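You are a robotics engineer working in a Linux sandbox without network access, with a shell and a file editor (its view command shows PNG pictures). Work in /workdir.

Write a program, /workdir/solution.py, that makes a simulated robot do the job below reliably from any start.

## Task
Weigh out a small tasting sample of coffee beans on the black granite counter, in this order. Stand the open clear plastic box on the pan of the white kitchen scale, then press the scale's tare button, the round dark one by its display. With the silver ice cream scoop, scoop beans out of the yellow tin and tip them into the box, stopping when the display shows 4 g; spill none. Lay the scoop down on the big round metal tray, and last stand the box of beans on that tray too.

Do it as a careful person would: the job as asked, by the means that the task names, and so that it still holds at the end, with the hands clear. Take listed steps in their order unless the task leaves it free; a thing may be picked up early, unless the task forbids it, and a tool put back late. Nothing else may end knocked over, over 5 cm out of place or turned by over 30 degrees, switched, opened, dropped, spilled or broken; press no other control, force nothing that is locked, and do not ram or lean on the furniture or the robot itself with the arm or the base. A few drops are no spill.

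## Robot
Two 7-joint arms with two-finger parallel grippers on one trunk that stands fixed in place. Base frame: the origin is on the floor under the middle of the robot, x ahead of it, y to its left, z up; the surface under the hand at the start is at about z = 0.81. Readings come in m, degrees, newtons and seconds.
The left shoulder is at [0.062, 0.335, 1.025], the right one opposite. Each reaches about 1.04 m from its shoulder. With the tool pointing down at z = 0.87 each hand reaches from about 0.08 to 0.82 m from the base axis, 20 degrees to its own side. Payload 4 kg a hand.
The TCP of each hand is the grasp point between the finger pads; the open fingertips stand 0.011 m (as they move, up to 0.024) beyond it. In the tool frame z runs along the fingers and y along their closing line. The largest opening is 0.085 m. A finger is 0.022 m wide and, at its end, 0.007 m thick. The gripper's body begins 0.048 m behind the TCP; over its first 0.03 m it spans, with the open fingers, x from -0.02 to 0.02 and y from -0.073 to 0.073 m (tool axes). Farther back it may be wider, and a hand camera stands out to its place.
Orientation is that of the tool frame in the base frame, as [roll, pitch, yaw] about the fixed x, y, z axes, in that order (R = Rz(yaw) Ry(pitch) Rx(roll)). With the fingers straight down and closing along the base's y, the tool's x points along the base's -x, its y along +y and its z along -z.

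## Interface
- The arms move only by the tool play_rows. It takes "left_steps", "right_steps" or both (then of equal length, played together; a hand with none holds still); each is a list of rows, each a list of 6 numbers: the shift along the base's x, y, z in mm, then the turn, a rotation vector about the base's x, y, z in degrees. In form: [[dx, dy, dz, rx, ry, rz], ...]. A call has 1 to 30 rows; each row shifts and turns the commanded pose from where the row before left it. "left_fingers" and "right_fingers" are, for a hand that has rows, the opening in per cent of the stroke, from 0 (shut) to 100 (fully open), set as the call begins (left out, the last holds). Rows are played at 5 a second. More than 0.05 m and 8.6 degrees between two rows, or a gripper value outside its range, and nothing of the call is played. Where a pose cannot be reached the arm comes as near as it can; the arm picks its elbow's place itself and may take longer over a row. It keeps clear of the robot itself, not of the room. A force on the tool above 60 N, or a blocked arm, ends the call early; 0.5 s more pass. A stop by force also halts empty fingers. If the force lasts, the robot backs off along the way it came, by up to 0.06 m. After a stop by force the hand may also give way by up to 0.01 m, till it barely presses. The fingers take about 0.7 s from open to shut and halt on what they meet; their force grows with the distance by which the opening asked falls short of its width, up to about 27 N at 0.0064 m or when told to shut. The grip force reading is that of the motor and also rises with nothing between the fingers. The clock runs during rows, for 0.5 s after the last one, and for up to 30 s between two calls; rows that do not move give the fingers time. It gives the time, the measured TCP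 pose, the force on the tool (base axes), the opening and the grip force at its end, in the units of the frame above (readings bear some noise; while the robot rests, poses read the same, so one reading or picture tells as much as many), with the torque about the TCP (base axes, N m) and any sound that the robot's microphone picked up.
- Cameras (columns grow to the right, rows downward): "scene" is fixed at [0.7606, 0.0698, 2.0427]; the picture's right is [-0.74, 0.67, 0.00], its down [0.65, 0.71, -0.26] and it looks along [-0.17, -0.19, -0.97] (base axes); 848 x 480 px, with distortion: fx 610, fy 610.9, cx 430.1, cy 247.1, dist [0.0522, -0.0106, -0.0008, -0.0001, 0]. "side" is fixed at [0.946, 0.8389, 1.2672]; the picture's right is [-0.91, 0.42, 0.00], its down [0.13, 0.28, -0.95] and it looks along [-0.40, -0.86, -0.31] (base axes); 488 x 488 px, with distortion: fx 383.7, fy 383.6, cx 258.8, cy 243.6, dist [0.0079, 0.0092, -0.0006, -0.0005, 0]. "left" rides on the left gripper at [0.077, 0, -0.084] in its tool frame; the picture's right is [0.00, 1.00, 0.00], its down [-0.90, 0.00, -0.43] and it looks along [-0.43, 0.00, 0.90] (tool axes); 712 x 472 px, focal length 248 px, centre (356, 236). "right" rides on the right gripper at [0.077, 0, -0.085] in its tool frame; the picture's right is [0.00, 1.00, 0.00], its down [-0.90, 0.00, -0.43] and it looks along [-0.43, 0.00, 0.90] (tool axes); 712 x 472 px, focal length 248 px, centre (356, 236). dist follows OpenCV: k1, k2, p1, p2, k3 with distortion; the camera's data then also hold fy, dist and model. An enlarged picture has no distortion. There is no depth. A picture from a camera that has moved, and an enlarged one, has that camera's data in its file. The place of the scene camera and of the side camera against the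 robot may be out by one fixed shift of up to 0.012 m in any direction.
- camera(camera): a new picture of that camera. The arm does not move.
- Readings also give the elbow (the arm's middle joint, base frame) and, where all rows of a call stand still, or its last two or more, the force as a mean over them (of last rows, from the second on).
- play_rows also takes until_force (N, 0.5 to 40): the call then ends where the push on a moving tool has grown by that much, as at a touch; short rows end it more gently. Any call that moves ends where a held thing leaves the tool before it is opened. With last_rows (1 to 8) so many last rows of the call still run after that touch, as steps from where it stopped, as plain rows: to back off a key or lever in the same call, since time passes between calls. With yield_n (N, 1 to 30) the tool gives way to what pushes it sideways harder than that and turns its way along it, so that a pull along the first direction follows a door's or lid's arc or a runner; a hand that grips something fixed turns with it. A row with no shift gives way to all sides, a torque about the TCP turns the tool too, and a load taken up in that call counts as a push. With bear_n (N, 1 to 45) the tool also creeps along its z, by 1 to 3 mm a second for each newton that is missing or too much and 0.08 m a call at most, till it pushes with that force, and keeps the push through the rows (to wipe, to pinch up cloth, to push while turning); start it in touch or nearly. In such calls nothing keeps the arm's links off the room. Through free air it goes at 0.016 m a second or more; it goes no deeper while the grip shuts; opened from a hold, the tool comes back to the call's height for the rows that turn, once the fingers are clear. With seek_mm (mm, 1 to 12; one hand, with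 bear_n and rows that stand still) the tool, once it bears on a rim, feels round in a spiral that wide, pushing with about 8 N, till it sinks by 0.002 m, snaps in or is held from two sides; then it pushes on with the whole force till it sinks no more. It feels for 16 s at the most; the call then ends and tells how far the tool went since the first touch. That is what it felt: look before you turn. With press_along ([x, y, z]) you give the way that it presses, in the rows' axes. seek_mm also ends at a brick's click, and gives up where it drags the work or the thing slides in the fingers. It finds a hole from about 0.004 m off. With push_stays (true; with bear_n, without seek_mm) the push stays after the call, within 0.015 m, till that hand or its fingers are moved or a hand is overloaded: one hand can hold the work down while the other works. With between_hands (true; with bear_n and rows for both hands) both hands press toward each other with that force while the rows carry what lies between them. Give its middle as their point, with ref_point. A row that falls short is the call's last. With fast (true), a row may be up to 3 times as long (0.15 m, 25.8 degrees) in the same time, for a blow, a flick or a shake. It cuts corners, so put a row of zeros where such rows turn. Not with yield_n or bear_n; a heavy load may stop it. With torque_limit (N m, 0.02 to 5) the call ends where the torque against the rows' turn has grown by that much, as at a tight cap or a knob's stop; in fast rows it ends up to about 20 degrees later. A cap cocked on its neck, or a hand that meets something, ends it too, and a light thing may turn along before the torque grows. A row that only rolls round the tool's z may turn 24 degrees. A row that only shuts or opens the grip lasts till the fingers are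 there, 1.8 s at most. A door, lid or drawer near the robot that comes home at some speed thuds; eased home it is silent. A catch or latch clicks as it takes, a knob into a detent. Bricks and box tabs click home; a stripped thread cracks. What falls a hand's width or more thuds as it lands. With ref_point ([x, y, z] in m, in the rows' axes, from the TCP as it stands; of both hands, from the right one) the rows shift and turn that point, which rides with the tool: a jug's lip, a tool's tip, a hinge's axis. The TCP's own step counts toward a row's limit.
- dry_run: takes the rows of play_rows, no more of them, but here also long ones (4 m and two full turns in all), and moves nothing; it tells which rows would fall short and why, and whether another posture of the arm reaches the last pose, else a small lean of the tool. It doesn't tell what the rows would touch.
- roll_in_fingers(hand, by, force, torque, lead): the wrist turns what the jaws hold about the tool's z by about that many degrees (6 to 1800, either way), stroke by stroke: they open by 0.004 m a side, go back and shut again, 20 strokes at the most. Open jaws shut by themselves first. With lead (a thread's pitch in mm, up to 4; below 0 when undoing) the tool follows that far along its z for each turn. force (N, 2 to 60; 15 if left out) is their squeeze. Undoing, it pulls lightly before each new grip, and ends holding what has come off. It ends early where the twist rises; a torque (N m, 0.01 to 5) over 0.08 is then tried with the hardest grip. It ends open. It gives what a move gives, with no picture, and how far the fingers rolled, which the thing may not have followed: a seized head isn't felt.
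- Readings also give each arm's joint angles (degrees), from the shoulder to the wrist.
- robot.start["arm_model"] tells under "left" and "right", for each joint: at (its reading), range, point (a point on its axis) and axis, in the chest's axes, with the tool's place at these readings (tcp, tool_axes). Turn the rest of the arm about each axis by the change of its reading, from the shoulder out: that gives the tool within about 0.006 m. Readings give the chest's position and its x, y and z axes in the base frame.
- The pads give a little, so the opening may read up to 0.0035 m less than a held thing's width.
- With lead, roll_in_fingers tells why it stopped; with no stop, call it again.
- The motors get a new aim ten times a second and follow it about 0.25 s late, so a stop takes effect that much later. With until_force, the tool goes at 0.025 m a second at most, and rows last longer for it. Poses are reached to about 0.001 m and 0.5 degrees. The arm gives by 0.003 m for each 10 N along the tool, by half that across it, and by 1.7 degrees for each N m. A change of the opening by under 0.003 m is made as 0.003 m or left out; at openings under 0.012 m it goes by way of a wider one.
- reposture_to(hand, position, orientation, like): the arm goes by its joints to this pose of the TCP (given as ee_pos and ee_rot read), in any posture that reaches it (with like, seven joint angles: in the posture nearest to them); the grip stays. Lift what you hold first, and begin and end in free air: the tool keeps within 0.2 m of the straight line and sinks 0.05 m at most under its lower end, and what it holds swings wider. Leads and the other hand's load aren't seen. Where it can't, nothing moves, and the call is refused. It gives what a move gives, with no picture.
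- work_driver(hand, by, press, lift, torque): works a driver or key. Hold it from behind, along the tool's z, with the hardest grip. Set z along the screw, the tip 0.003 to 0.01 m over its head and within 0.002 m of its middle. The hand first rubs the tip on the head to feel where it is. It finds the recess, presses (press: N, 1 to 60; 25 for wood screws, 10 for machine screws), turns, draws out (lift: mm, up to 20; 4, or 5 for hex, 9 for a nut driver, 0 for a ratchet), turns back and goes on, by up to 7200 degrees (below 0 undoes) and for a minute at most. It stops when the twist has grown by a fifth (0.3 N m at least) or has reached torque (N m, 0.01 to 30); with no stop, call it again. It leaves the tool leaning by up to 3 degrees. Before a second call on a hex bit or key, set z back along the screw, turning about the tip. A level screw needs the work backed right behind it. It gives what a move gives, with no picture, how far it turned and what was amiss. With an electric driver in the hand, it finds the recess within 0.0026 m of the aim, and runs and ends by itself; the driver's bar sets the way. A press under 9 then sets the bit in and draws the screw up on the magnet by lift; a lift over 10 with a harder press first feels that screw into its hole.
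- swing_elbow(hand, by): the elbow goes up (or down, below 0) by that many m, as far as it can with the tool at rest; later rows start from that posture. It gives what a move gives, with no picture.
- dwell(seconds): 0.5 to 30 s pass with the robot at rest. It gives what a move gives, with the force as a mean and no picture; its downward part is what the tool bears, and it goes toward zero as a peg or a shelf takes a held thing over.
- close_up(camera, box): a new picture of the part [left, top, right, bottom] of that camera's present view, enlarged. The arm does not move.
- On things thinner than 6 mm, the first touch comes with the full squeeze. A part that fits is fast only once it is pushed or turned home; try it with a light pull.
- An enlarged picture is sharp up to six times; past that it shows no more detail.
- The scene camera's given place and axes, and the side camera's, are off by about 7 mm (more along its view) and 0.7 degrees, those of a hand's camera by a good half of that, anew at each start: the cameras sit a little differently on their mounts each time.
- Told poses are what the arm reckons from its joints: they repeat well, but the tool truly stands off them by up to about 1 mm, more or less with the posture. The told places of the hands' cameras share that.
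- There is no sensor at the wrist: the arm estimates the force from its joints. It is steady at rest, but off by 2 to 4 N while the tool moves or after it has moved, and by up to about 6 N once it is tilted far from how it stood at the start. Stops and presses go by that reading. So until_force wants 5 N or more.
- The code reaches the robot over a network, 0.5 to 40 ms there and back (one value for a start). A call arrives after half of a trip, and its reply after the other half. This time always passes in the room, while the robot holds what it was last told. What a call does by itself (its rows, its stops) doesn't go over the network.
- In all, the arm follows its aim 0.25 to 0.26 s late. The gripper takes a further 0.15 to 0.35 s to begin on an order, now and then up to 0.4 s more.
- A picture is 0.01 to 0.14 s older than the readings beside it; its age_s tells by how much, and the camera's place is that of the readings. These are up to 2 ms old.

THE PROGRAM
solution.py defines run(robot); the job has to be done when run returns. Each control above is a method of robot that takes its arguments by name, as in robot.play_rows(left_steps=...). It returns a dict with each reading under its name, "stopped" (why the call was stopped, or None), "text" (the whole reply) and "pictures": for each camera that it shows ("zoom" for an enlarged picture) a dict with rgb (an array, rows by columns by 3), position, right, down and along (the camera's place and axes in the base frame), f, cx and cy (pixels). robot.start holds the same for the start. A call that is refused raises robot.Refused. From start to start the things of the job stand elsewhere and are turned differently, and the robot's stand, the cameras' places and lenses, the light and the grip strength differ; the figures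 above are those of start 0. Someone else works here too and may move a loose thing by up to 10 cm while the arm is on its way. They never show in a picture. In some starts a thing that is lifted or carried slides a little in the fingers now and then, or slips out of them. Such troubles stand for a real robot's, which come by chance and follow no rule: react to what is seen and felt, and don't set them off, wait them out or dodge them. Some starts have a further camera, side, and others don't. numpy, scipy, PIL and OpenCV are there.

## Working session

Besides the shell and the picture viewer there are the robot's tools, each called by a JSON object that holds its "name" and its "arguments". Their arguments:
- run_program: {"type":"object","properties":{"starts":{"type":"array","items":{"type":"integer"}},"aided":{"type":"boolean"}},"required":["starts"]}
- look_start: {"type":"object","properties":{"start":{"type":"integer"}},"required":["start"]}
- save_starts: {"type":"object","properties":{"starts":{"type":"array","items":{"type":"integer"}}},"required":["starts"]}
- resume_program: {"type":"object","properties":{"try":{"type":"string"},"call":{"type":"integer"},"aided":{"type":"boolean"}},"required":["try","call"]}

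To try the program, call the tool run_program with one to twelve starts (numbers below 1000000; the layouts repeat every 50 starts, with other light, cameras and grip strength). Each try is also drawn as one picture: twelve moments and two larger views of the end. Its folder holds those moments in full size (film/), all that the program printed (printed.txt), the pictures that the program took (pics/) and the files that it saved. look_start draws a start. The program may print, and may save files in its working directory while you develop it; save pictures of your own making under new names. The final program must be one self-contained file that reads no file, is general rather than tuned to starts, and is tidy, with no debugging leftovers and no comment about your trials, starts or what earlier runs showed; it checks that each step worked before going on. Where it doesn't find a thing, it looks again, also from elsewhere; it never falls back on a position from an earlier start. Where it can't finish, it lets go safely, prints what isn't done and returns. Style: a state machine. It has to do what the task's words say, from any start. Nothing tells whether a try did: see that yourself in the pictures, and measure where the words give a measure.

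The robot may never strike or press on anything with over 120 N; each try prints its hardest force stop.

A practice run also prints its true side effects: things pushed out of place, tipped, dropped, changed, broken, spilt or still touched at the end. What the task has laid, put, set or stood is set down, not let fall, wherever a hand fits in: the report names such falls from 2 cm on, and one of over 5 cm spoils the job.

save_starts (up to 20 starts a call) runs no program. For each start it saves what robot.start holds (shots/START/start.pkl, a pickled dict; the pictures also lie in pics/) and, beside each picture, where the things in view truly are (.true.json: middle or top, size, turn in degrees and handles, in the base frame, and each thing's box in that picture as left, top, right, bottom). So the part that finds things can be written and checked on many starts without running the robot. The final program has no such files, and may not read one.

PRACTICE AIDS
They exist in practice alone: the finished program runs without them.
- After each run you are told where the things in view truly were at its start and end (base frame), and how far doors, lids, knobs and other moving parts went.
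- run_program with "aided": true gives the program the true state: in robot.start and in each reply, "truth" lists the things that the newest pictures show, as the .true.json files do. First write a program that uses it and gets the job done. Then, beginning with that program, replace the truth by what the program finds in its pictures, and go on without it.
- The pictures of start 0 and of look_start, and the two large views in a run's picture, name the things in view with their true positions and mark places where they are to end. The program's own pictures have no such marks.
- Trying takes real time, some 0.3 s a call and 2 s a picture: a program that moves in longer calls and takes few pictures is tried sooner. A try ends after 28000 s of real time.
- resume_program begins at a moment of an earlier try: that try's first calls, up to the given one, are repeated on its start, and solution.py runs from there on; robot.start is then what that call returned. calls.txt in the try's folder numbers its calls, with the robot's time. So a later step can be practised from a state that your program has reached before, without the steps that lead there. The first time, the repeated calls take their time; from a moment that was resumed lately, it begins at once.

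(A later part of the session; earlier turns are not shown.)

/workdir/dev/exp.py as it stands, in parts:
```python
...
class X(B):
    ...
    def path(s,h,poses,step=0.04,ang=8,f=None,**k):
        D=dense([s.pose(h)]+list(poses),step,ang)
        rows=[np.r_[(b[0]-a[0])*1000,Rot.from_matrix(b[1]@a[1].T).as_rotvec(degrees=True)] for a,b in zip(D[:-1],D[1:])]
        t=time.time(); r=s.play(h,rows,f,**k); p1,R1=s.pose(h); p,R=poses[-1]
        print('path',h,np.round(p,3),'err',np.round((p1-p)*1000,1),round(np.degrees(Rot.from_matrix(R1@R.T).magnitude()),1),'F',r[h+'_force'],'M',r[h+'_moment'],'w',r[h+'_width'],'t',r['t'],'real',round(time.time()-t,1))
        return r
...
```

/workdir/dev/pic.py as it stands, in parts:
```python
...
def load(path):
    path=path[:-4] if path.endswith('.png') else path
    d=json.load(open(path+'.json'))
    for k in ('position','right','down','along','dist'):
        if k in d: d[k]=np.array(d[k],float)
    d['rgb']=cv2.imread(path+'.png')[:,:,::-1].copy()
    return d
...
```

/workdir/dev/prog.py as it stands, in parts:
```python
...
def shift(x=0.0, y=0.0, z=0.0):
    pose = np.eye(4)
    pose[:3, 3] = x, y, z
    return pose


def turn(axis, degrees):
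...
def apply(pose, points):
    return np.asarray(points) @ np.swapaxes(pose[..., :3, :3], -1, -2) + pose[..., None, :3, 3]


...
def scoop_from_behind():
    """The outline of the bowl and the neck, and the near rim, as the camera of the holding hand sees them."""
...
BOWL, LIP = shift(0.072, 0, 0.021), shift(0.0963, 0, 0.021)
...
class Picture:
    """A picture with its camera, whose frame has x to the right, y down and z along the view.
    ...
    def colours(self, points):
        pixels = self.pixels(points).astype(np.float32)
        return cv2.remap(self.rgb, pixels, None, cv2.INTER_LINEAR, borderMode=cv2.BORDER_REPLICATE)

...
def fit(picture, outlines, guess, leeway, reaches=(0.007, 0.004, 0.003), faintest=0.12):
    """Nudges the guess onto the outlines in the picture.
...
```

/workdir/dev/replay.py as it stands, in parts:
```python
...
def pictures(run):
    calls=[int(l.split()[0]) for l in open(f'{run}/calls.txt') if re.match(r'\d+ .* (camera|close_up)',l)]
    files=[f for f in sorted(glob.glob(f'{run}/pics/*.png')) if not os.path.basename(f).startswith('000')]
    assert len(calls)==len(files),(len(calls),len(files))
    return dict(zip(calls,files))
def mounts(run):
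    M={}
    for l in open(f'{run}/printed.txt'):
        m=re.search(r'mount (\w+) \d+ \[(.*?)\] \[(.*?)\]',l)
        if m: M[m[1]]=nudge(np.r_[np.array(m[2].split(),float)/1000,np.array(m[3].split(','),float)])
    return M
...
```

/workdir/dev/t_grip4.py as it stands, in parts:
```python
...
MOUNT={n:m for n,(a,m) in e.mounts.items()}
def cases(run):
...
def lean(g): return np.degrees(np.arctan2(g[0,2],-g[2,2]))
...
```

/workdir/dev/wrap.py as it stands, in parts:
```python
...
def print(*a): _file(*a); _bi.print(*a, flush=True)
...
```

```bash
cd /workdir; cat > dev/t_grip5.py <<'E'
import sys; sys.path.insert(0,'/workdir/dev')
from t_grip4 import *
def meas(p,tool,grip):
    o=scoop_from_behind()
    G=list(product(np.arange(-30,12,0.5),(-0.0015,0,0.0015)))
    sc=np.array([tool@turn('y',pv)@inv(grip)@shift(y=a) for pv,a in G])
    i,u=(p.colours(apply(sc,o[0].points+f*o[0].normals)).mean(-1) for f in (-0.001,0.0015))
    s=np.tanh(2*(i-u)/(i+u+40)).mean(1); k=s.argmax()
    pose,share,marks=fit(p,o,sc[k],[0.004,0.001,0.004,0,2,0],(0.003,0.002,0.0012))
    return inv(pose)@tool,share
def bowl(g): return (inv(g)@BOWL)[:3,3]
S=[];A=[]
for run in sys.argv[1:]:
    P=pictures(run); M=mounts(run)
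    for c,p,tool,grip,now in cases(run):
        g,sh=meas(p,tool,grip); S.append(sh)
        prev=[k for k in P if k<c][-1]; cam=P[prev][:-4].split('_')[-1]
        if c-prev==2 and cam in('left','right'):
            q=Picture(load(P[prev]),0.0,M[cam]); g2,sh2=meas(q,q.told_pose@inv(MOUNT[cam]),grip)
            d=1000*norm(bowl(g2)-bowl(g)); A.append((d,sh2))
            if d>5 or sh2<0.75 or abs(lean(g)-lean(grip))>8: print(run[-8:],c,'prior %.1f mouth %.1f (%.2f) above %.1f (%.2f) bowl diff %.1f'%(lean(grip),lean(g),sh,lean(g2),sh2,d),1000*g[:3,3],1000*g2[:3,3])
print('mouth shares',len(S),np.sort(S)[:14].round(2).tolist(),np.median(S))
A=np.array(A); print('above',len(A),'diff pct',np.percentile(A[:,0],[50,90,100]),'shares',np.sort(A[:,1])[:10].round(2).tolist())
E
python dev/t_grip5.py runs/020_* runs/021_* runs/022_*
```

```text
_start10 64 prior 60.0 mouth 59.6 (0.93) above 57.9 (0.92) bowl diff 5.0 [-52.5  -1.1  19. ] [-49.1  -1.3  19. ]
_start10 116 prior 60.2 mouth 59.5 (0.96) above 57.9 (0.93) bowl diff 6.5 [-52.8  -1.2  19.4] [-48.3  -1.5  18.3]
0_start2 51 prior 60.0 mouth 60.0 (0.90) above 60.2 (0.67) bowl diff 4.4 [-55.3  -0.8  21.2] [-52.   -0.9  17.8]
0_start6 70 prior 60.0 mouth 59.3 (0.91) above 56.8 (0.74) bowl diff 8.5 [-56.1  -1.5  22.5] [-50.4  -1.3  21.5]
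0_start6 162 prior 65.5 mouth 75.3 (0.95) above 75.2 (0.78) bowl diff 6.6 [-59.9  -1.5  24.1] [-54.6  -1.5  20.6]
_start64 62 prior 60.0 mouth 58.4 (0.91) above 56.4 (0.86) bowl diff 7.5 [-56.1   1.4  23.1] [-51.    0.9  21.9]
_start65 168 prior 61.6 mouth 71.2 (0.96) above 70.4 (0.91) bowl diff 3.0 [-58.3  -1.2  24.1] [-56.   -1.5  24.2]
_start67 110 prior 53.4 mouth 52.4 (0.91) above 57.6 (0.91) bowl diff 7.9 [-59.2  -0.1  27.9] [-58.5  -0.1  23.9]
_start67 154 prior 54.2 mouth 56.4 (0.94) above 61.0 (0.93) bowl diff 9.2 [-60.3  -0.3  24.8] [-59.7  -0.2  23.4]
_start68 115 prior 64.0 mouth 63.9 (0.93) above 66.2 (0.70) bowl diff 2.2 [-56.3  -0.9  23.2] [-57.9  -1.1  19.4]
_start73 58 prior 60.0 mouth 59.6 (0.97) above 57.7 (0.88) bowl diff 8.6 [-53.2  -0.7  21.7] [-47.2  -1.   19.6]
_start76 117 prior 59.3 mouth 58.1 (0.94) above 55.5 (0.86) bowl diff 9.0 [-57.2  -1.5  24.2] [-50.9  -1.6  23.3]
_start77 100 prior 59.4 mouth 69.9 (0.87) above 68.1 (0.90) bowl diff 2.3 [-59.6  -1.8  18.8] [-57.7  -2.2  21.8]
_start77 164 prior 69.0 mouth 69.2 (0.94) above 66.6 (0.82) bowl diff 6.8 [-58.4  -1.8  18.7] [-53.4  -1.9  20.2]
start103 64 prior 60.0 mouth 63.8 (0.95) above 59.6 (0.90) bowl diff 11.6 [-58.2  -1.2  24.3] [-56.   -1.7  22.4]
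start103 104 prior 64.4 mouth 73.7 (0.96) above 74.3 (0.86) bowl diff 3.2 [-60.4  -0.4  24.8] [-57.6  -0.6  24.6]
start104 124 prior 64.3 mouth 73.4 (0.92) above 72.5 (0.87) bowl diff 4.8 [-55.3  -1.8  21.8] [-51.5  -2.1  20.9]
start105 53 prior 48.0 mouth 51.7 (0.93) above 47.7 (0.97) bowl diff 10.8 [-56.4  -0.8  25.2] [-55.4  -1.   23.5]
start105 155 prior 57.6 mouth 68.5 (0.99) above 67.3 (0.92) bowl diff 2.1 [-58.5  -0.8  22.6] [-56.8  -1.   23.9]
start107 149 prior 59.1 mouth 68.0 (0.81) above 66.6 (0.94) bowl diff 8.3 [-55.8  -0.9  27.5] [-48.5  -1.5  26.3]
start107 183 prior 59.1 mouth 70.2 (0.76) above 66.9 (0.79) bowl diff 11.5 [-57.6  -1.1  22.9] [-47.5  -1.3  24.4]
start122 113 prior 66.2 mouth 77.1 (0.88) above 72.6 (0.84) bowl diff 14.7 [-58.1   1.7  17.9] [-52.4   1.2  14.5]
start122 144 prior 60.0 mouth 69.0 (0.97) above 68.5 (0.83) bowl diff 5.3 [-57.1   1.6  19.8] [-52.9   1.2  17.7]
mouth shares 238 [0.74, 0.76, 0.76, 0.78, 0.78, 0.8, 0.81, 0.83, 0.83, 0.85, 0.86, 0.87, 0.87, 0.88] 0.9431818181818182
above 90 diff pct [ 2.5  7.9 14.7] shares [0.67, 0.7, 0.74, 0.78, 0.78, 0.79, 0.79, 0.8, 0.8, 0.82]
```

```bash
cd /workdir; ls; wc -l dev/src/*; cat dev/src/10_head.py dev/src/20_things.py
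```

```text
dev
pics
runs
shots
solution.py
start0
  179 dev/src/10_head.py
  129 dev/src/20_things.py
  338 dev/src/30_sight.py
  294 dev/src/40_arm.py
  108 dev/src/50_scooping.py
  270 dev/src/60_worker.py
  469 dev/src/70_job.py
 1787 total
"""Weigh out 4 g of coffee beans.

A state machine (class Job) stands the box on the scale, tares it, scoops beans from the tin into
the box until the display shows 4 g, and puts the scoop and then the box on the tray.

Lengths are in metres and angles in degrees.  Poses are 4 x 4 matrices in the base frame.  A thing's
frame lies under its middle, on the surface that it stands on.
"""
import re
from collections import Counter
from contextlib import suppress
from dataclasses import dataclass, field, replace
from itertools import chain, count, product
from typing import NamedTuple

import cv2
import numpy as np
from numpy.linalg import inv, norm
from scipy.ndimage import gaussian_filter1d
from scipy.optimize import least_squares
from scipy.spatial.transform import Rotation

COUNTER = 0.81
TARGET_GRAMS = 4


class Trouble(Exception):
    """A step did not work; it may be tried again."""


class OutOfReach(Trouble):
    """No way was found for a move."""


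class Slip(Trouble):
    """A held thing has left the fingers."""


# ---------------------------------------------------------------------------------------- geometry

def shift(x=0.0, y=0.0, z=0.0):
    pose = np.eye(4)
    pose[:3, 3] = x, y, z
    return pose


def turn(axis, degrees):
    i, j = {'x': (1, 2), 'y': (2, 0), 'z': (0, 1)}[axis]
    pose = np.eye(4)
    pose[i, i] = pose[j, j] = np.cos(np.radians(degrees))
    pose[j, i] = np.sin(np.radians(degrees))
    pose[i, j] = -pose[j, i]
    return pose


DOWN = turn('x', 180)


def standing(x, y, yaw=0.0, z=COUNTER):
    return shift(x, y, z) @ turn('z', yaw)


def framed(origin, axes):
    """The pose with this origin and these x, y and z axes."""
    pose = shift(*origin)
    pose[:3, :3] = Rotation.from_matrix(np.transpose(axes)).as_matrix()
    return pose


def nudge(values):
    """A shift by the first three values and a turn by the last three, a rotation vector."""
    pose = shift(*values[:3])
    pose[:3, :3] = Rotation.from_rotvec(values[3:], degrees=True).as_matrix()
    return pose


def raised(pose, by):
    return shift(z=by) @ pose


def at_height(pose, z):
    return raised(pose, z - pose[2, 3])


def at_least(pose, z):
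    return raised(pose, max(z - pose[2, 3], 0))


def counter_grid(xs, ys, height=0.0):
    return np.stack(np.meshgrid(xs, ys, [COUNTER + height]), -1)[:, :, 0]


def yaw_of(pose):
    return np.degrees(np.arctan2(pose[1, 0], pose[0, 0]))


def wrapped(degrees, period=360):
    return (degrees + period / 2) % period - period / 2


def apply(pose, points):
    return np.asarray(points) @ np.swapaxes(pose[..., :3, :3], -1, -2) + pose[..., None, :3, 3]


def rotation_vector(matrices):
    return Rotation.from_matrix(matrices[..., :3, :3]).as_rotvec(degrees=True)


def gap(a, b):
    """Distance and angle between two poses."""
    return norm(a[:3, 3] - b[:3, 3]), norm(rotation_vector(a @ inv(b)))


def level_gap(a, b):
    return norm(a[:2, 3] - b[:2, 3])


class Stretch:
    """Straight ways between pairs of poses; the part of the turn that is a yaw may go the long way round."""

    def __init__(self, start, end, long_way=False):
        self.start = start
        self.move = end[:, :3, 3] - start[:, :3, 3]
        whole = Rotation.from_matrix(end[:, :3, :3] @ np.swapaxes(start[:, :3, :3], 1, 2))
        quaternion = whole.as_quat()
        self.yaw = wrapped(np.degrees(2 * np.arctan2(quaternion[:, 2], quaternion[:, 3])))
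        self.lean = (self.about_z(-self.yaw) * whole).as_rotvec(degrees=True)
        if long_way:
            self.yaw = self.yaw - np.copysign(360, self.yaw)

    @staticmethod
    def about_z(degrees):
        return Rotation.from_rotvec(np.outer(degrees, [0, 0, 1]), degrees=True)

    def rows_needed(self, step, angle):
        turning = np.hypot(self.yaw, norm(self.lean, axis=1)).max() * 1.15
        return int(np.ceil(max(norm(self.move, axis=1).max() / step, turning / angle, 1e-6)))

    def at(self, part):
        poses = self.start.copy()
        rotation = self.about_z(self.yaw * part) * Rotation.from_rotvec(self.lean * part, degrees=True)
        poses[:, :3, :3] = rotation.as_matrix() @ poses[:, :3, :3]
        poses[:, :3, 3] += self.move * part
        return poses


@dataclass(frozen=True)
class Block:
    """An upright block with rounded corners: the room that a thing takes."""
    length: float
    width: float
    corner: float
    height: float
    pose: np.ndarray = None

    def at(self, pose):
        return replace(self, pose=pose)

    def side_distance(self, points):
        local = np.abs((points[..., :2] - self.pose[:2, 3]) @ self.pose[:2, :2])
        beyond = local - [self.length / 2 - self.corner, self.width / 2 - self.corner]
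        return norm(np.maximum(beyond, 0), axis=-1) + np.minimum(beyond.max(-1), 0) - self.corner

    def distance(self, points):
        side, above = self.side_distance(points), points[..., 2] - self.pose[2, 3] - self.height
        return np.hypot(np.maximum(side, 0), np.maximum(above, 0)) + np.minimum(np.maximum(side, above), 0)

    def outline(self, spacing):
        """Points round the top edge and their outward normals, in the block's frame."""
        angles = np.radians((np.arange(4)[:, None] * 90 + np.linspace(0, 90, 25)).ravel())
        normals = np.c_[np.cos(angles), np.sin(angles)]
        quadrant = np.repeat([[1, 1], [-1, 1], [-1, -1], [1, -1]], 25, axis=0)
        points = quadrant * [self.length / 2 - self.corner, self.width / 2 - self.corner] + self.corner * normals
        closed = np.c_[points, normals][np.r_[:100, 0]]
        along = np.r_[0, np.cumsum(norm(np.diff(closed[:, :2], axis=0), axis=1))]
        even = np.linspace(0, along[-1], 4 * round(along[-1] / spacing / 4), endpoint=False)
        return tuple(np.split(np.column_stack([np.interp(even, along, column) for column in closed.T]), 2, axis=1))



# ------------------------------------------------------------------------------------------ things

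@dataclass(frozen=True)
class Outline:
    """A level line on a thing.  Along its normals a colour channel drops, or, on a ridge, peaks."""
    points: np.ndarray
    normals: np.ndarray
    channel: str
    ridge: bool = False


@dataclass(eq=False)
class Thing:
    name: str
    shape: Block
    period: int  # The turn after which it looks the same; 0 if it is round.
    outlines: list
    widths: tuple = None  # Least and greatest opening of fingers that hold it.
    opening: int = None  # Per cent, for fingers that reach for it.
    faint_outlines: list = field(default_factory=list)  # Further ones that show on light ground.
    pose: np.ndarray = None
    origin: np.ndarray = None  # Its pose when the robot first touched it.

    @property
    def block(self):
        return self.shape.at(self.pose)

    @property
    def place(self):
        return self.pose[:3, 3]


def disc(radius, height, pose=None):
    return Block(2 * radius, 2 * radius, radius, height, pose)


def top_edge(block, channel, ridge=False, spacing=0.005):
    points, normals = block.outline(spacing)
    points = np.c_[points, np.full(len(points), block.height)]
    if block.pose is not None:
        points = apply(block.pose, points)
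    return Outline(points, np.c_[normals, 0 * normals[:, 0]], channel, ridge)


def handle_sides():
    along = np.tile(np.arange(-0.085, 0.046, 0.005), 2)
    side = np.repeat([1, -1], len(along) // 2)
    radius = np.interp(along, [-0.085, -0.03, 0, 0.02, 0.05], [0.0115, 0.012, 0.009, 0.0075, 0.009])
    return Outline(np.c_[along, side * radius, np.full(len(along), 0.014)], np.outer(side, [0, 1, 0]), 'grey')


def scoop_from_behind():
    """The outline of the bowl and the neck, and the near rim, as the camera of the holding hand sees them."""
    def ring(around, radius, sunk):
        normals = np.c_[np.cos(np.radians(around)), np.sin(np.radians(around)), 0 * around]
        points = np.reshape(radius, (-1, 1)) * normals
        points[:, 2] = 0.056 * points[:, 0] - sunk
        return points + [0.071, 0, 0.0191], normals
    around, knots = np.arange(-144, 145, 6), [85, 100, 120, 144]
    bowl, normals = ring(around, np.interp(np.abs(around), knots, [0.0239, 0.0231, 0.02, 0.0161]),
                         np.interp(np.abs(around), knots, [0, 0.007, 0.0135, 0.018]))
    handle = handle_sides()
    neck = handle.points[:, 0] > 0
    return [Outline(np.r_[bowl, handle.points[neck] * [1, 1.08, 1]], np.r_[normals, handle.normals[neck]], 'bright'),
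            Outline(*ring(np.arange(110, 251, 7), 0.0232, 0), 'bright', ridge=True)]


# The scale's x runs from its display to its pan, the scoop's from its handle to its bowl.
SCALE = Block(0.22, 0.17, 0.02, 0.018)
DISPLAY = Block(0.024, 0.06, 0.001, 0.018, shift(-0.086))
BUTTON = disc(0.009, 0.021, shift(-0.086, -0.055))
PAN = shift(0.028, 0, SCALE.height)
BOX = Block(0.162, 0.09, 0.025, 0.061)
BOX_FLOOR = Block(0.134, 0.062, 0.015, 0.002)
TIN = disc(0.045, 0.085)
TRAY = disc(0.19, 0.018)
TRAY_FLOOR, TRAY_FLOOR_RADIUS = 0.007, 0.165
SCOOP = Block(0.192, 0.048, 0.02, 0.026)
BOWL, LIP = shift(0.072, 0, 0.021), shift(0.0963, 0, 0.021)
LID = Block(0.17, 0.098, 0.028, 0.017)
MUG = disc(0.065, 0.08)


def things_of_the_job():
    tin_rim, bowl_rim = disc(0.0443, TIN.height), disc(0.024, 0.021, shift(0.072))
    return [
        Thing('scale', SCALE, 360, [top_edge(SCALE, 'grey', spacing=0.008), top_edge(DISPLAY, 'dark'),
                                    top_edge(BUTTON, 'dark', spacing=0.003)]),
        Thing('tray', TRAY, 0, [top_edge(disc(0.193, TRAY.height), 'grey', spacing=0.012)]),
        Thing('box', BOX, 180, [top_edge(BOX, 'grey')], (0.002, 0.014), 40, [top_edge(BOX_FLOOR, 'grey')]),
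        Thing('tin', TIN, 0, [top_edge(tin_rim, 'bright', True), top_edge(tin_rim, 'yellow', True)],
              (0.0006, 0.018), 35),
        Thing('scoop', SCOOP, 360, [handle_sides(), top_edge(bowl_rim, 'grey', spacing=0.003)], (0.015, 0.032), 60),
        Thing('lid', LID, 180, [top_edge(LID, 'blue')]),
        Thing('mug', MUG, 0, [])]


# A grip is the tool's pose in the held thing's frame.  Each comes with a cost; the cheapest that works is taken.

def leaning(lean):
    """The tool pointing down and, by the lean, along x, with its camera on the side of x."""
    return turn('y', -lean) @ DOWN


def box_grips():
    walls = [(0, shift(0, 0.042, 0.053)), (1.5, turn('z', 90) @ shift(0, 0.078, 0.053))]
    return [(cost + abs(lean) / 60, turn('z', half) @ wall @ turn('x', -7) @ turn('z', flip) @ leaning(lean))
            for (cost, wall), half, flip, lean in product(walls, (0, 180), (0, 180), (-20, 0, 20, 35, 48))]


def tin_grips():
    return [(lean / 30, turn('z', around) @ shift(0, 0.0437, 0.075) @ turn('z', flip) @ leaning(lean))
            for around, flip, lean in product(range(0, 360, 30), (0, 180), (0, 20, 35, 45))]


def handle_grip(along, lean, flip=0):
    height = 0.0227 * np.cos(np.radians(lean)) + 0.011 * np.sin(np.radians(abs(lean))) + 0.0015
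    return shift(along, 0, height) @ turn('z', flip) @ leaning(lean)


def scoop_grips():
    return [(abs(lean) / 100 + flip / 180, handle_grip(-0.04, lean, flip))
            for flip, lean in product((0, 180), (-25, 0, 25, 45, 60))]


def digging_grips():
    return [(0, handle_grip(-0.055, 60)), (0.6, handle_grip(-0.055, 48))]
```

```bash
cd /workdir; cat dev/src/30_sight.py
```

```text
# ------------------------------------------------------------------------------------------- sight

COUNTER_MIDDLE, COUNTER_REACH, NEARBY = standing(0.68, 0), (0.4, 0.88), (0.13, 0.13)

CHANNELS = {
    'bright': lambda rgb: rgb.mean(-1),
    'dark': lambda rgb: -rgb.mean(-1),
    'grey': lambda rgb: 2 * rgb.min(-1) - rgb.max(-1),
    'yellow': lambda rgb: rgb[..., :2].min(-1) - rgb[..., 2],
    'blue': lambda rgb: rgb[..., 2] - rgb[..., :2].max(-1)}

# The display's letters as 9 rows of 6 cells, each with its share of ink from 0 to 9.
GLYPHS = {
    '0': '058960 495594 780088 970069 970069 970069 780087 495594 059850',
    '1': '049900 699900 517900 007900 007900 007900 007900 448944 999999',
    '2': '168861 795696 550098 000396 003881 039810 297000 895444 999999',
    '3': '169961 695597 330088 002594 008971 001287 540069 795598 169972',
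    '4': '001880 005990 019890 065590 281590 661691 899999 111691 000480',
    '5': '599995 595442 690100 798981 795697 000089 440089 796796 169960',
    '6': '058971 495485 780000 975651 996696 970069 870069 495597 058861',
    '7': '999999 555698 000493 001970 006920 019700 049400 069300 079200',
    '8': '169971 693496 780087 395593 189981 781187 960079 793397 279971',
    '9': '169950 794594 960087 960088 795699 167588 000087 783593 279940',
    'g': '179768 693299 870069 970059 780089 497799 024269 372287 169971'}


class Picture:
    """A picture with its camera, whose frame has x to the right, y down and z along the view.

    For a hand's camera, opening is the free width between the fingers.
    """

    def __init__(self, data, opening=None, mount_error=np.eye(4)):
        self.rgb = np.asarray(data['rgb'], np.float32)
        self.told_pose = framed(data['position'], [data['right'], data['down'], data['along']])
        self.pose = self.told_pose @ mount_error
        self.focal = np.array([data['f'], data.get('fy', data['f'])])
        self.centre = np.array([data['cx'], data['cy']])
        self.distortion = data.get('dist')
        self.opening = opening

    def rays(self, points):
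        """Sideways offsets at unit depth, and depths."""
        local = (points - self.pose[:3, 3]) @ self.pose[:3, :3]
        depth = np.maximum(local[..., 2:], 0.001)
        return local[..., :2] / depth, depth[..., 0]

    def pixels(self, points):
        rays = self.rays(points)[0].clip(-3, 3)
        if self.distortion is not None:
            k1, k2, p1, p2, k3 = self.distortion
            x, y, square = rays[..., 0], rays[..., 1], (rays ** 2).sum(-1).clip(0, 2)
            rays = rays * (1 + square * (k1 + square * (k2 + square * k3)))[..., None] + np.stack(
                [2 * p1 * x * y + p2 * (square + 2 * x * x), 2 * p2 * x * y + p1 * (square + 2 * y * y)], -1)
        return self.centre + self.focal * rays

    def shows(self, points):
        """Whether the points lie in the picture and clear of the camera's own gripper."""
        pixels = self.pixels(points)
        inside = ((pixels > 3) & (pixels < np.array(self.rgb.shape[1::-1]) - 4)).all(-1)
        if self.opening is not None:
            rays = self.rays(points)[0]
            aside, down = np.abs(rays[..., 0]), rays[..., 1]
            between_fingers = (aside < min(4.5 * (self.opening - 0.012), 0.18)) & (down < 0.65)
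            inside &= between_fingers | (down < 0.17 + 0.4 * np.maximum(aside - 0.35, 0))
        return inside

    def colours(self, points):
        pixels = self.pixels(points).astype(np.float32)
        return cv2.remap(self.rgb, pixels, None, cv2.INTER_LINEAR, borderMode=cv2.BORDER_REPLICATE)

    def from_above(self, frame, half_cells, step, block=None):
        """The frame's plane, rows along its x and columns along its y, and the cells in view off the block's edge."""
        def grid(finer):
            x, y = (step * ((np.arange((2 * half + 1) * finer) + 0.5) / finer - half - 0.5) for half in half_cells)
            return frame[:3, 3] + x[:, None, None] * frame[:3, 0] + y[None, :, None] * frame[:3, 1]
        finer = int(np.clip(np.ceil(step * self.focal[0] / norm(frame[:3, 3] - self.pose[:3, 3]) / 1.5), 1, 3))
        shown = self.shows(grid(1))
        if block is not None:
            eye, top = self.pose[:3, 3], block.pose[2, 3] + block.height
            at_its_top = eye + (grid(1) - eye) * (eye[2] - top) / (eye[2] - frame[2, 3])
            shown &= np.abs(block.side_distance(at_its_top)) > 0.007
        return cv2.resize(self.colours(grid(finer)), shown.shape[::-1], interpolation=cv2.INTER_AREA), shown


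def doubled(vectors):
    """Level vectors with their angles doubled and their lengths squared, so that opposite ones become alike."""
    x, y = vectors[..., 0], vectors[..., 1]
    return np.stack([x * x - y * y, 2 * x * y], -1)


def search(picture, thing, frame, reach, yaws, step=0.003, support=None):
    """Yields distinct poses within reach (x, y) of the frame, with how well the thing's outlines match, best first.

    On a light support the outlines are faint, and lighter or darker than it; the support's own edge does not count.
    """
    faint = support is not None
    outlines = thing.outlines + (thing.faint_outlines if faint else [])
    size = int(np.hypot(thing.shape.length, thing.shape.width) / 2 / step) + 3
    cells = np.ceil(np.array(reach) / step).astype(int)
    scores, in_view = np.zeros((2, len(yaws), *(2 * cells + 1)), np.float32)
    for outline in outlines:
        rgb, shown = picture.from_above(raised(frame, outline.points[0, 2]), cells + size, step, support)
        channel = cv2.GaussianBlur(CHANNELS['bright' if faint else outline.channel](rgb), (0, 0), 0.9)
        slope = np.dstack(np.gradient(channel)) / (cv2.GaussianBlur(rgb.mean(-1), (0, 0), 1.5) + 20)[..., None]
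        slope *= (shown / np.sqrt((slope ** 2).sum(-1) + (0.005 if faint else 0.06) ** 2))[..., None]
        if faint:
            slope = cv2.GaussianBlur(doubled(slope), (0, 0), 0.8)
        points, normals, weight = outline.points, outline.normals, 1.0
        if outline.ridge:
            normals, weight = np.r_[normals, -normals], 0.5
            points = np.r_[points, points] + 1.1 * step * normals
        for index, yaw in enumerate(yaws):
            pattern = np.zeros((2 * size + 1, 2 * size + 1, 3), np.float32)
            rows, columns = (np.round(apply(turn('z', yaw), points)[:, :2] / step).astype(int) + size).T
            inward = apply(turn('z', yaw), -normals)[:, :2]
            np.add.at(pattern, (rows, columns),
                      weight * np.c_[doubled(inward) if faint else inward, np.ones(len(rows))])
            scores[index] += cv2.matchTemplate(slope, pattern[..., :2].copy(), cv2.TM_CCORR)
            in_view[index] += cv2.matchTemplate(shown.astype(np.float32), pattern[..., 2].copy(), cv2.TM_CCORR)
    total = sum(len(outline.points) for outline in outlines)
    scores /= np.maximum(in_view, 0.4 * total) * 0.8 + 0.2 * total
    offsets = np.moveaxis(np.indices(scores.shape[1:]), 0, -1) * step - cells * step
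    for _ in range(4):
        index, *cell = np.unravel_index(scores.argmax(), scores.shape)
        offset = offsets[tuple(cell)]
        yield frame @ shift(*offset) @ turn('z', yaws[index]), float(scores.max())
        alike = np.abs(wrapped(np.subtract(yaws, yaws[index]), thing.period or 360)) < 30
        scores[alike[:, None, None] & (norm(offsets - offset, axis=-1) < 0.04)] = 0


@dataclass
class Marks:
    """Points of a thing's outlines, each with the line in a picture on which it was seen."""
    picture: Picture
    points: np.ndarray
    rays: np.ndarray
    normals: np.ndarray
    sought: int

    def misses(self, pose):
        rays, depth = self.picture.rays(apply(pose, self.points))
        return ((rays - self.rays) * self.normals).sum(-1) * depth


def find_marks(picture, outlines, pose, reach, faintest):
    """Looks across the outlines, as far as reach to either side, for the edges that belong to them."""
    found, sought = [], 0
    for outline in outlines:
        points, normals = apply(pose, outline.points), outline.normals @ pose[:3, :3].T
        tangents = np.cross(pose[:3, 2], normals)
        pixel = np.median(picture.rays(points)[1]) / picture.focal[0]
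        blur = max(0.8 * pixel, reach / 8, 0.0005 * outline.ridge)
        step = blur / 2
        offsets = step * np.arange(-int(reach / step) - 6, int(reach / step) + 7)
        across = points[:, None] + offsets[:, None] * normals[:, None]
        rgb = np.mean([picture.colours(across + part * tangents[:, None]) for part in (-0.001, 0, 0.001)], 0)
        profile = CHANNELS[outline.channel](rgb) / (rgb.mean((1, 2))[:, None] + 20)
        strength = -5 * (1 + outline.ridge) * gaussian_filter1d(profile, 2, order=1 + outline.ridge, mode='nearest')
        peaks = (strength > np.roll(strength, 1, 1)) & (strength >= np.roll(strength, -1, 1))
        nearness = (np.abs(offsets) <= reach) * (1 - 0.5 * (offsets / reach) ** 2)
        best = (peaks * np.sqrt(strength.clip(0)) * nearness).argmax(1).clip(1, len(offsets) - 2)
        before, peak, after = (strength[np.arange(len(best)), best + side] for side in (-1, 0, 1))
        offset = offsets[best] + step * ((after - before) / (2 * (2 * peak - before - after) + 1e-9)).clip(-1, 1)
        spots = points + offset[:, None] * normals
        rays = picture.rays(spots)[0]
        square = (picture.rays(spots + 0.001 * tangents)[0] - rays)[:, ::-1] * [1, -1]
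        shown = picture.shows(points)
        sought += shown.sum()
        row = np.c_[outline.points, rays, square / (norm(square, axis=1, keepdims=True) + 1e-12)]
        found.append(row[shown & (peak > faintest) & (best > 1)])
    return Marks(picture, *np.split(np.concatenate(found), [3, 5], axis=1), sought)


def robust_solution(misses, values, leeway, tolerance):
    """Improves the values, each expected within its leeway of zero, so that most misses fall under the tolerance."""
    def residuals(scaled):
        miss = misses(scaled * leeway) / tolerance
        return np.r_[np.sign(miss) * np.sqrt(np.log1p(miss ** 2)), scaled]
    return least_squares(residuals, values / leeway, max_nfev=25).x * leeway


def fit(picture, outlines, guess, leeway, reaches=(0.007, 0.004, 0.003), faintest=0.12):
    """Nudges the guess onto the outlines in the picture.

    Gives the pose, the share of the outlines in view that agree with it, and the marks.
    """
    values, leeway = np.zeros(6), np.array(leeway) + 1e-6
    for reach in reaches:
        marks = find_marks(picture, outlines, guess @ nudge(values), reach, faintest)
        values = robust_solution(lambda tried: marks.misses(guess @ nudge(tried)), values, leeway, reach / 4)
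    pose = guess @ nudge(values)
    tolerance = max(0.0015, 1.2 * norm(pose[:3, 3] - picture.pose[:3, 3]) / picture.focal[0])
    total = sum(len(outline.points) for outline in outlines)
    return pose, (np.abs(marks.misses(pose)) < tolerance).sum() / max(marks.sought, 0.35 * total), marks


def locate(picture, thing, near, reach):
    """The pose of a thing that stands on the counter within reach (x, y) of a frame; None if it is not seen there."""
    best, found = 1.15, None
    step = 0.004 if max(reach) > 0.2 else 0.003
    for guess, match in search(picture, thing, near, reach, np.arange(0, thing.period or 1, 6), step):
        if match + 1 > best:
            pose, share, _ = fit(picture, thing.outlines, guess, [0.01, 0.01, 0, 0, 0, 5 * bool(thing.period)])
            if share > 0.5 and match + share > best:
                best, found = match + share, pose
    return found


def locate_on(picture, thing, support, height):
    """The pose of a thing that stands on a light support, or None.  Near its last pose a fainter trace of it counts."""
    def best(frame, reach, yaws):
        return next(search(picture, thing, at_height(frame, COUNTER + height), reach, yaws, 0.002, support))
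    near, near_match = best(thing.pose, (0.012, 0.012), np.arange(-6, 7, 3))
    far, far_match = best(support.pose, NEARBY, np.arange(0, thing.period, 3))
    if far_match > max(near_match + 0.1, 0.5):
        return far
    return near if near_match > 0.4 else None


def locate_red(picture, others):
    """The pose of a red thing of the mug's size that stands apart from the other blocks, or None."""
    spots = counter_grid(np.arange(0.3, 1.1, 0.005), np.arange(-1, 1, 0.005), MUG.height / 2)
    red, green, blue = np.moveaxis(picture.colours(spots), -1, 0)
    sight = picture.pose[:3, 3] - spots
    found = picture.shows(spots) & (sight[..., 2] > 0.6 * norm(sight, axis=-1))
    found &= (red > 1.45 * np.maximum(green, blue) + 8) & (green < blue + 0.17 * red)
    for block in others:
        found &= block.side_distance(spots) > 0.015
    share = cv2.GaussianBlur(np.float32(found), (0, 0), 5)
    return standing(*spots.reshape(-1, 3)[share.argmax(), :2]) if share.max() > 0.25 else None


def bare_counter(picture, block):
    """Whether the picture shows nothing but the dark counter where the block would stand."""
    ring = np.pad(1.2 * block.outline(0.01)[0], [(0, 0), (0, 1)])
    spots = apply(block.pose, np.linspace(0, 1, 8)[:, None, None] * ring)
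    dark = np.median(picture.colours(counter_grid(np.arange(0.45, 0.9, 0.02), np.arange(-0.5, 0.5, 0.02))))
    return picture.shows(spots).all() and (picture.colours(spots).max(-1) > 1.6 * dark + 15).mean() < 0.02


def letters_in(blot):
    """The letters that a blot of ink stands for; neighbouring digits may touch."""
    height, width = blot.shape
    if height < 20:
        return '-'
    text = ''
    for ink in np.array_split(blot, max(round(width / height / 0.77), 1), axis=1):
        columns = np.flatnonzero(ink.mean(0) >= min(0.07, ink.mean()))
        trimmed = np.float32(ink[:, columns[0]:columns[-1] + 1])
        cells = 9 * cv2.resize(trimmed, (6, 9), interpolation=cv2.INTER_AREA).ravel()
        misfit, letter = min((np.abs(cells - [*map(int, rows.replace(' ', ''))]).mean(), letter)
                             for letter, rows in GLYPHS.items())
        text += letter if misfit < 1.3 else '?'
    return text


def read_display(picture, scale_pose):
    """The grams that the display shows, or None if it cannot be read."""
    window = Thing('display', DISPLAY, 360, [top_edge(DISPLAY.at(None), 'dark', spacing=0.003)])
    guess, _ = next(search(picture, window, scale_pose @ DISPLAY.pose, (0.015, 0.015), [0], 0.0015))
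    pose, share, _ = fit(picture, window.outlines, guess, [0.003, 0.003, 0.003, 0, 0, 1], (0.003, 0.002))
    rgb, _ = picture.from_above(pose @ standing(0, 0, 180, DISPLAY.height), (44, 112), 0.00025)
    grey = cv2.GaussianBlur(rgb.mean(-1), (0, 0), 1)
    _, labels, boxes, _ = cv2.connectedComponentsWithStats(np.uint8(grey < np.percentile(grey, [2, 70]).mean()))
    text = ''.join(letters_in(labels[top:top + height, left:left + width] == label)
                   for (left, top, width, height, area), label in sorted(zip(boxes[1:].tolist(), count(1)))
                   if area > 120)
    return int(text[:-1]) if share > 0.7 and re.fullmatch(r'-?\d+g', text) else None


def measure_grip(picture, tool, grip):
    """The grip on the scoop, which may have pivoted or slid between the pads; None if it is not clearly seen."""
    outlines = scoop_from_behind()
    scoops = np.array([tool @ turn('y', pivot) @ inv(grip) @ shift(y=aside)
                       for pivot, aside in product(np.arange(-24, 12, 0.5), (-0.0015, 0, 0.0015))])
    inner, outer = (picture.colours(apply(scoops, outlines[0].points + offset * outlines[0].normals)).mean(-1)
                    for offset in (-0.001, 0.0015))
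    guess = scoops[np.tanh(2 * (inner - outer) / (inner + outer + 40)).mean(1).argmax()]
    pose, share, _ = fit(picture, outlines, guess, [0.004, 0.001, 0.004, 0, 2, 0], (0.003, 0.002, 0.0012))
    return inv(pose) @ tool if share > 0.8 else None


class Eyes:
    """The cameras, and the errors of their mounts as far as these are known."""

    def __init__(self, body):
        self.body = body
        self.first = dict(body.readings['pictures'])
        self.fixed = [camera for camera in ('scene', 'side') if camera in self.first]
        self.mounts = {arm.name: (arm, inv(arm.pose) @ Picture(self.first[arm.name]).pose) for arm in body.arms}
        self.errors = dict.fromkeys(self.first, np.eye(4))

    def develop(self, camera, data):
        arm = self.mounts[camera][0] if camera in self.mounts else None
        return Picture(data, arm and (0.0 if arm.holding else arm.width), self.errors[camera])

    def picture(self, camera):
        return self.develop(camera, self.body.call('camera', camera=camera)['pictures'][camera])

    def view(self, camera):
        """The camera's first picture, moved to where the camera is now."""
        view = self.develop(camera, self.first[camera])
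        if camera in self.mounts:
            arm, mount = self.mounts[camera]
            view.pose = arm.pose @ mount
        return view

    def close_up(self, camera, point, radius):
        view = self.view(camera)
        half = radius * view.focal[0] / view.rays(point)[1]
        corners = (view.pixels(point) + np.array([[-half], [half]])).clip(0, view.rgb.shape[1::-1])
        reply = self.body.call('close_up', camera=camera, box=corners.astype(int).ravel().tolist())
        return self.develop(camera, reply['pictures']['zoom'])

    def calibrate(self, sightings, guess):
        """Finds the mount errors from each camera's marks of one standing thing; gives that thing's pose."""
        def misses(values):
            for (camera, series), error in zip(sightings.items(), values[3:].reshape(-1, 6)):
                self.errors[camera] = nudge(error)
                for marks in series:
                    marks.picture.pose = marks.picture.told_pose @ self.errors[camera]
            pose = guess @ standing(*values[:3], z=0)
            return np.concatenate([marks.misses(pose) for series in sightings.values() for marks in series])
        mount = np.array([0.001, 0.001, 0.002, 0.1, 0.1, 0.1])
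        leeway = np.concatenate([[0.05, 0.05, 5]]
                                + [mount * (1 if camera in self.mounts else 2) for camera in sightings])
        values = np.zeros(len(leeway))
        for tolerance in (0.004, 0.0015, 0.0006):
            values = robust_solution(misses, values, leeway, tolerance)
        misses(values)
        pose = guess @ standing(*values[:3], z=0)
        if any(np.median(np.abs(marks.misses(pose))) > 0.005 for series in sightings.values() for marks in series):
            self.errors = dict.fromkeys(self.first, np.eye(4))
            raise Trouble('the views of the scale disagree')
        return pose
```

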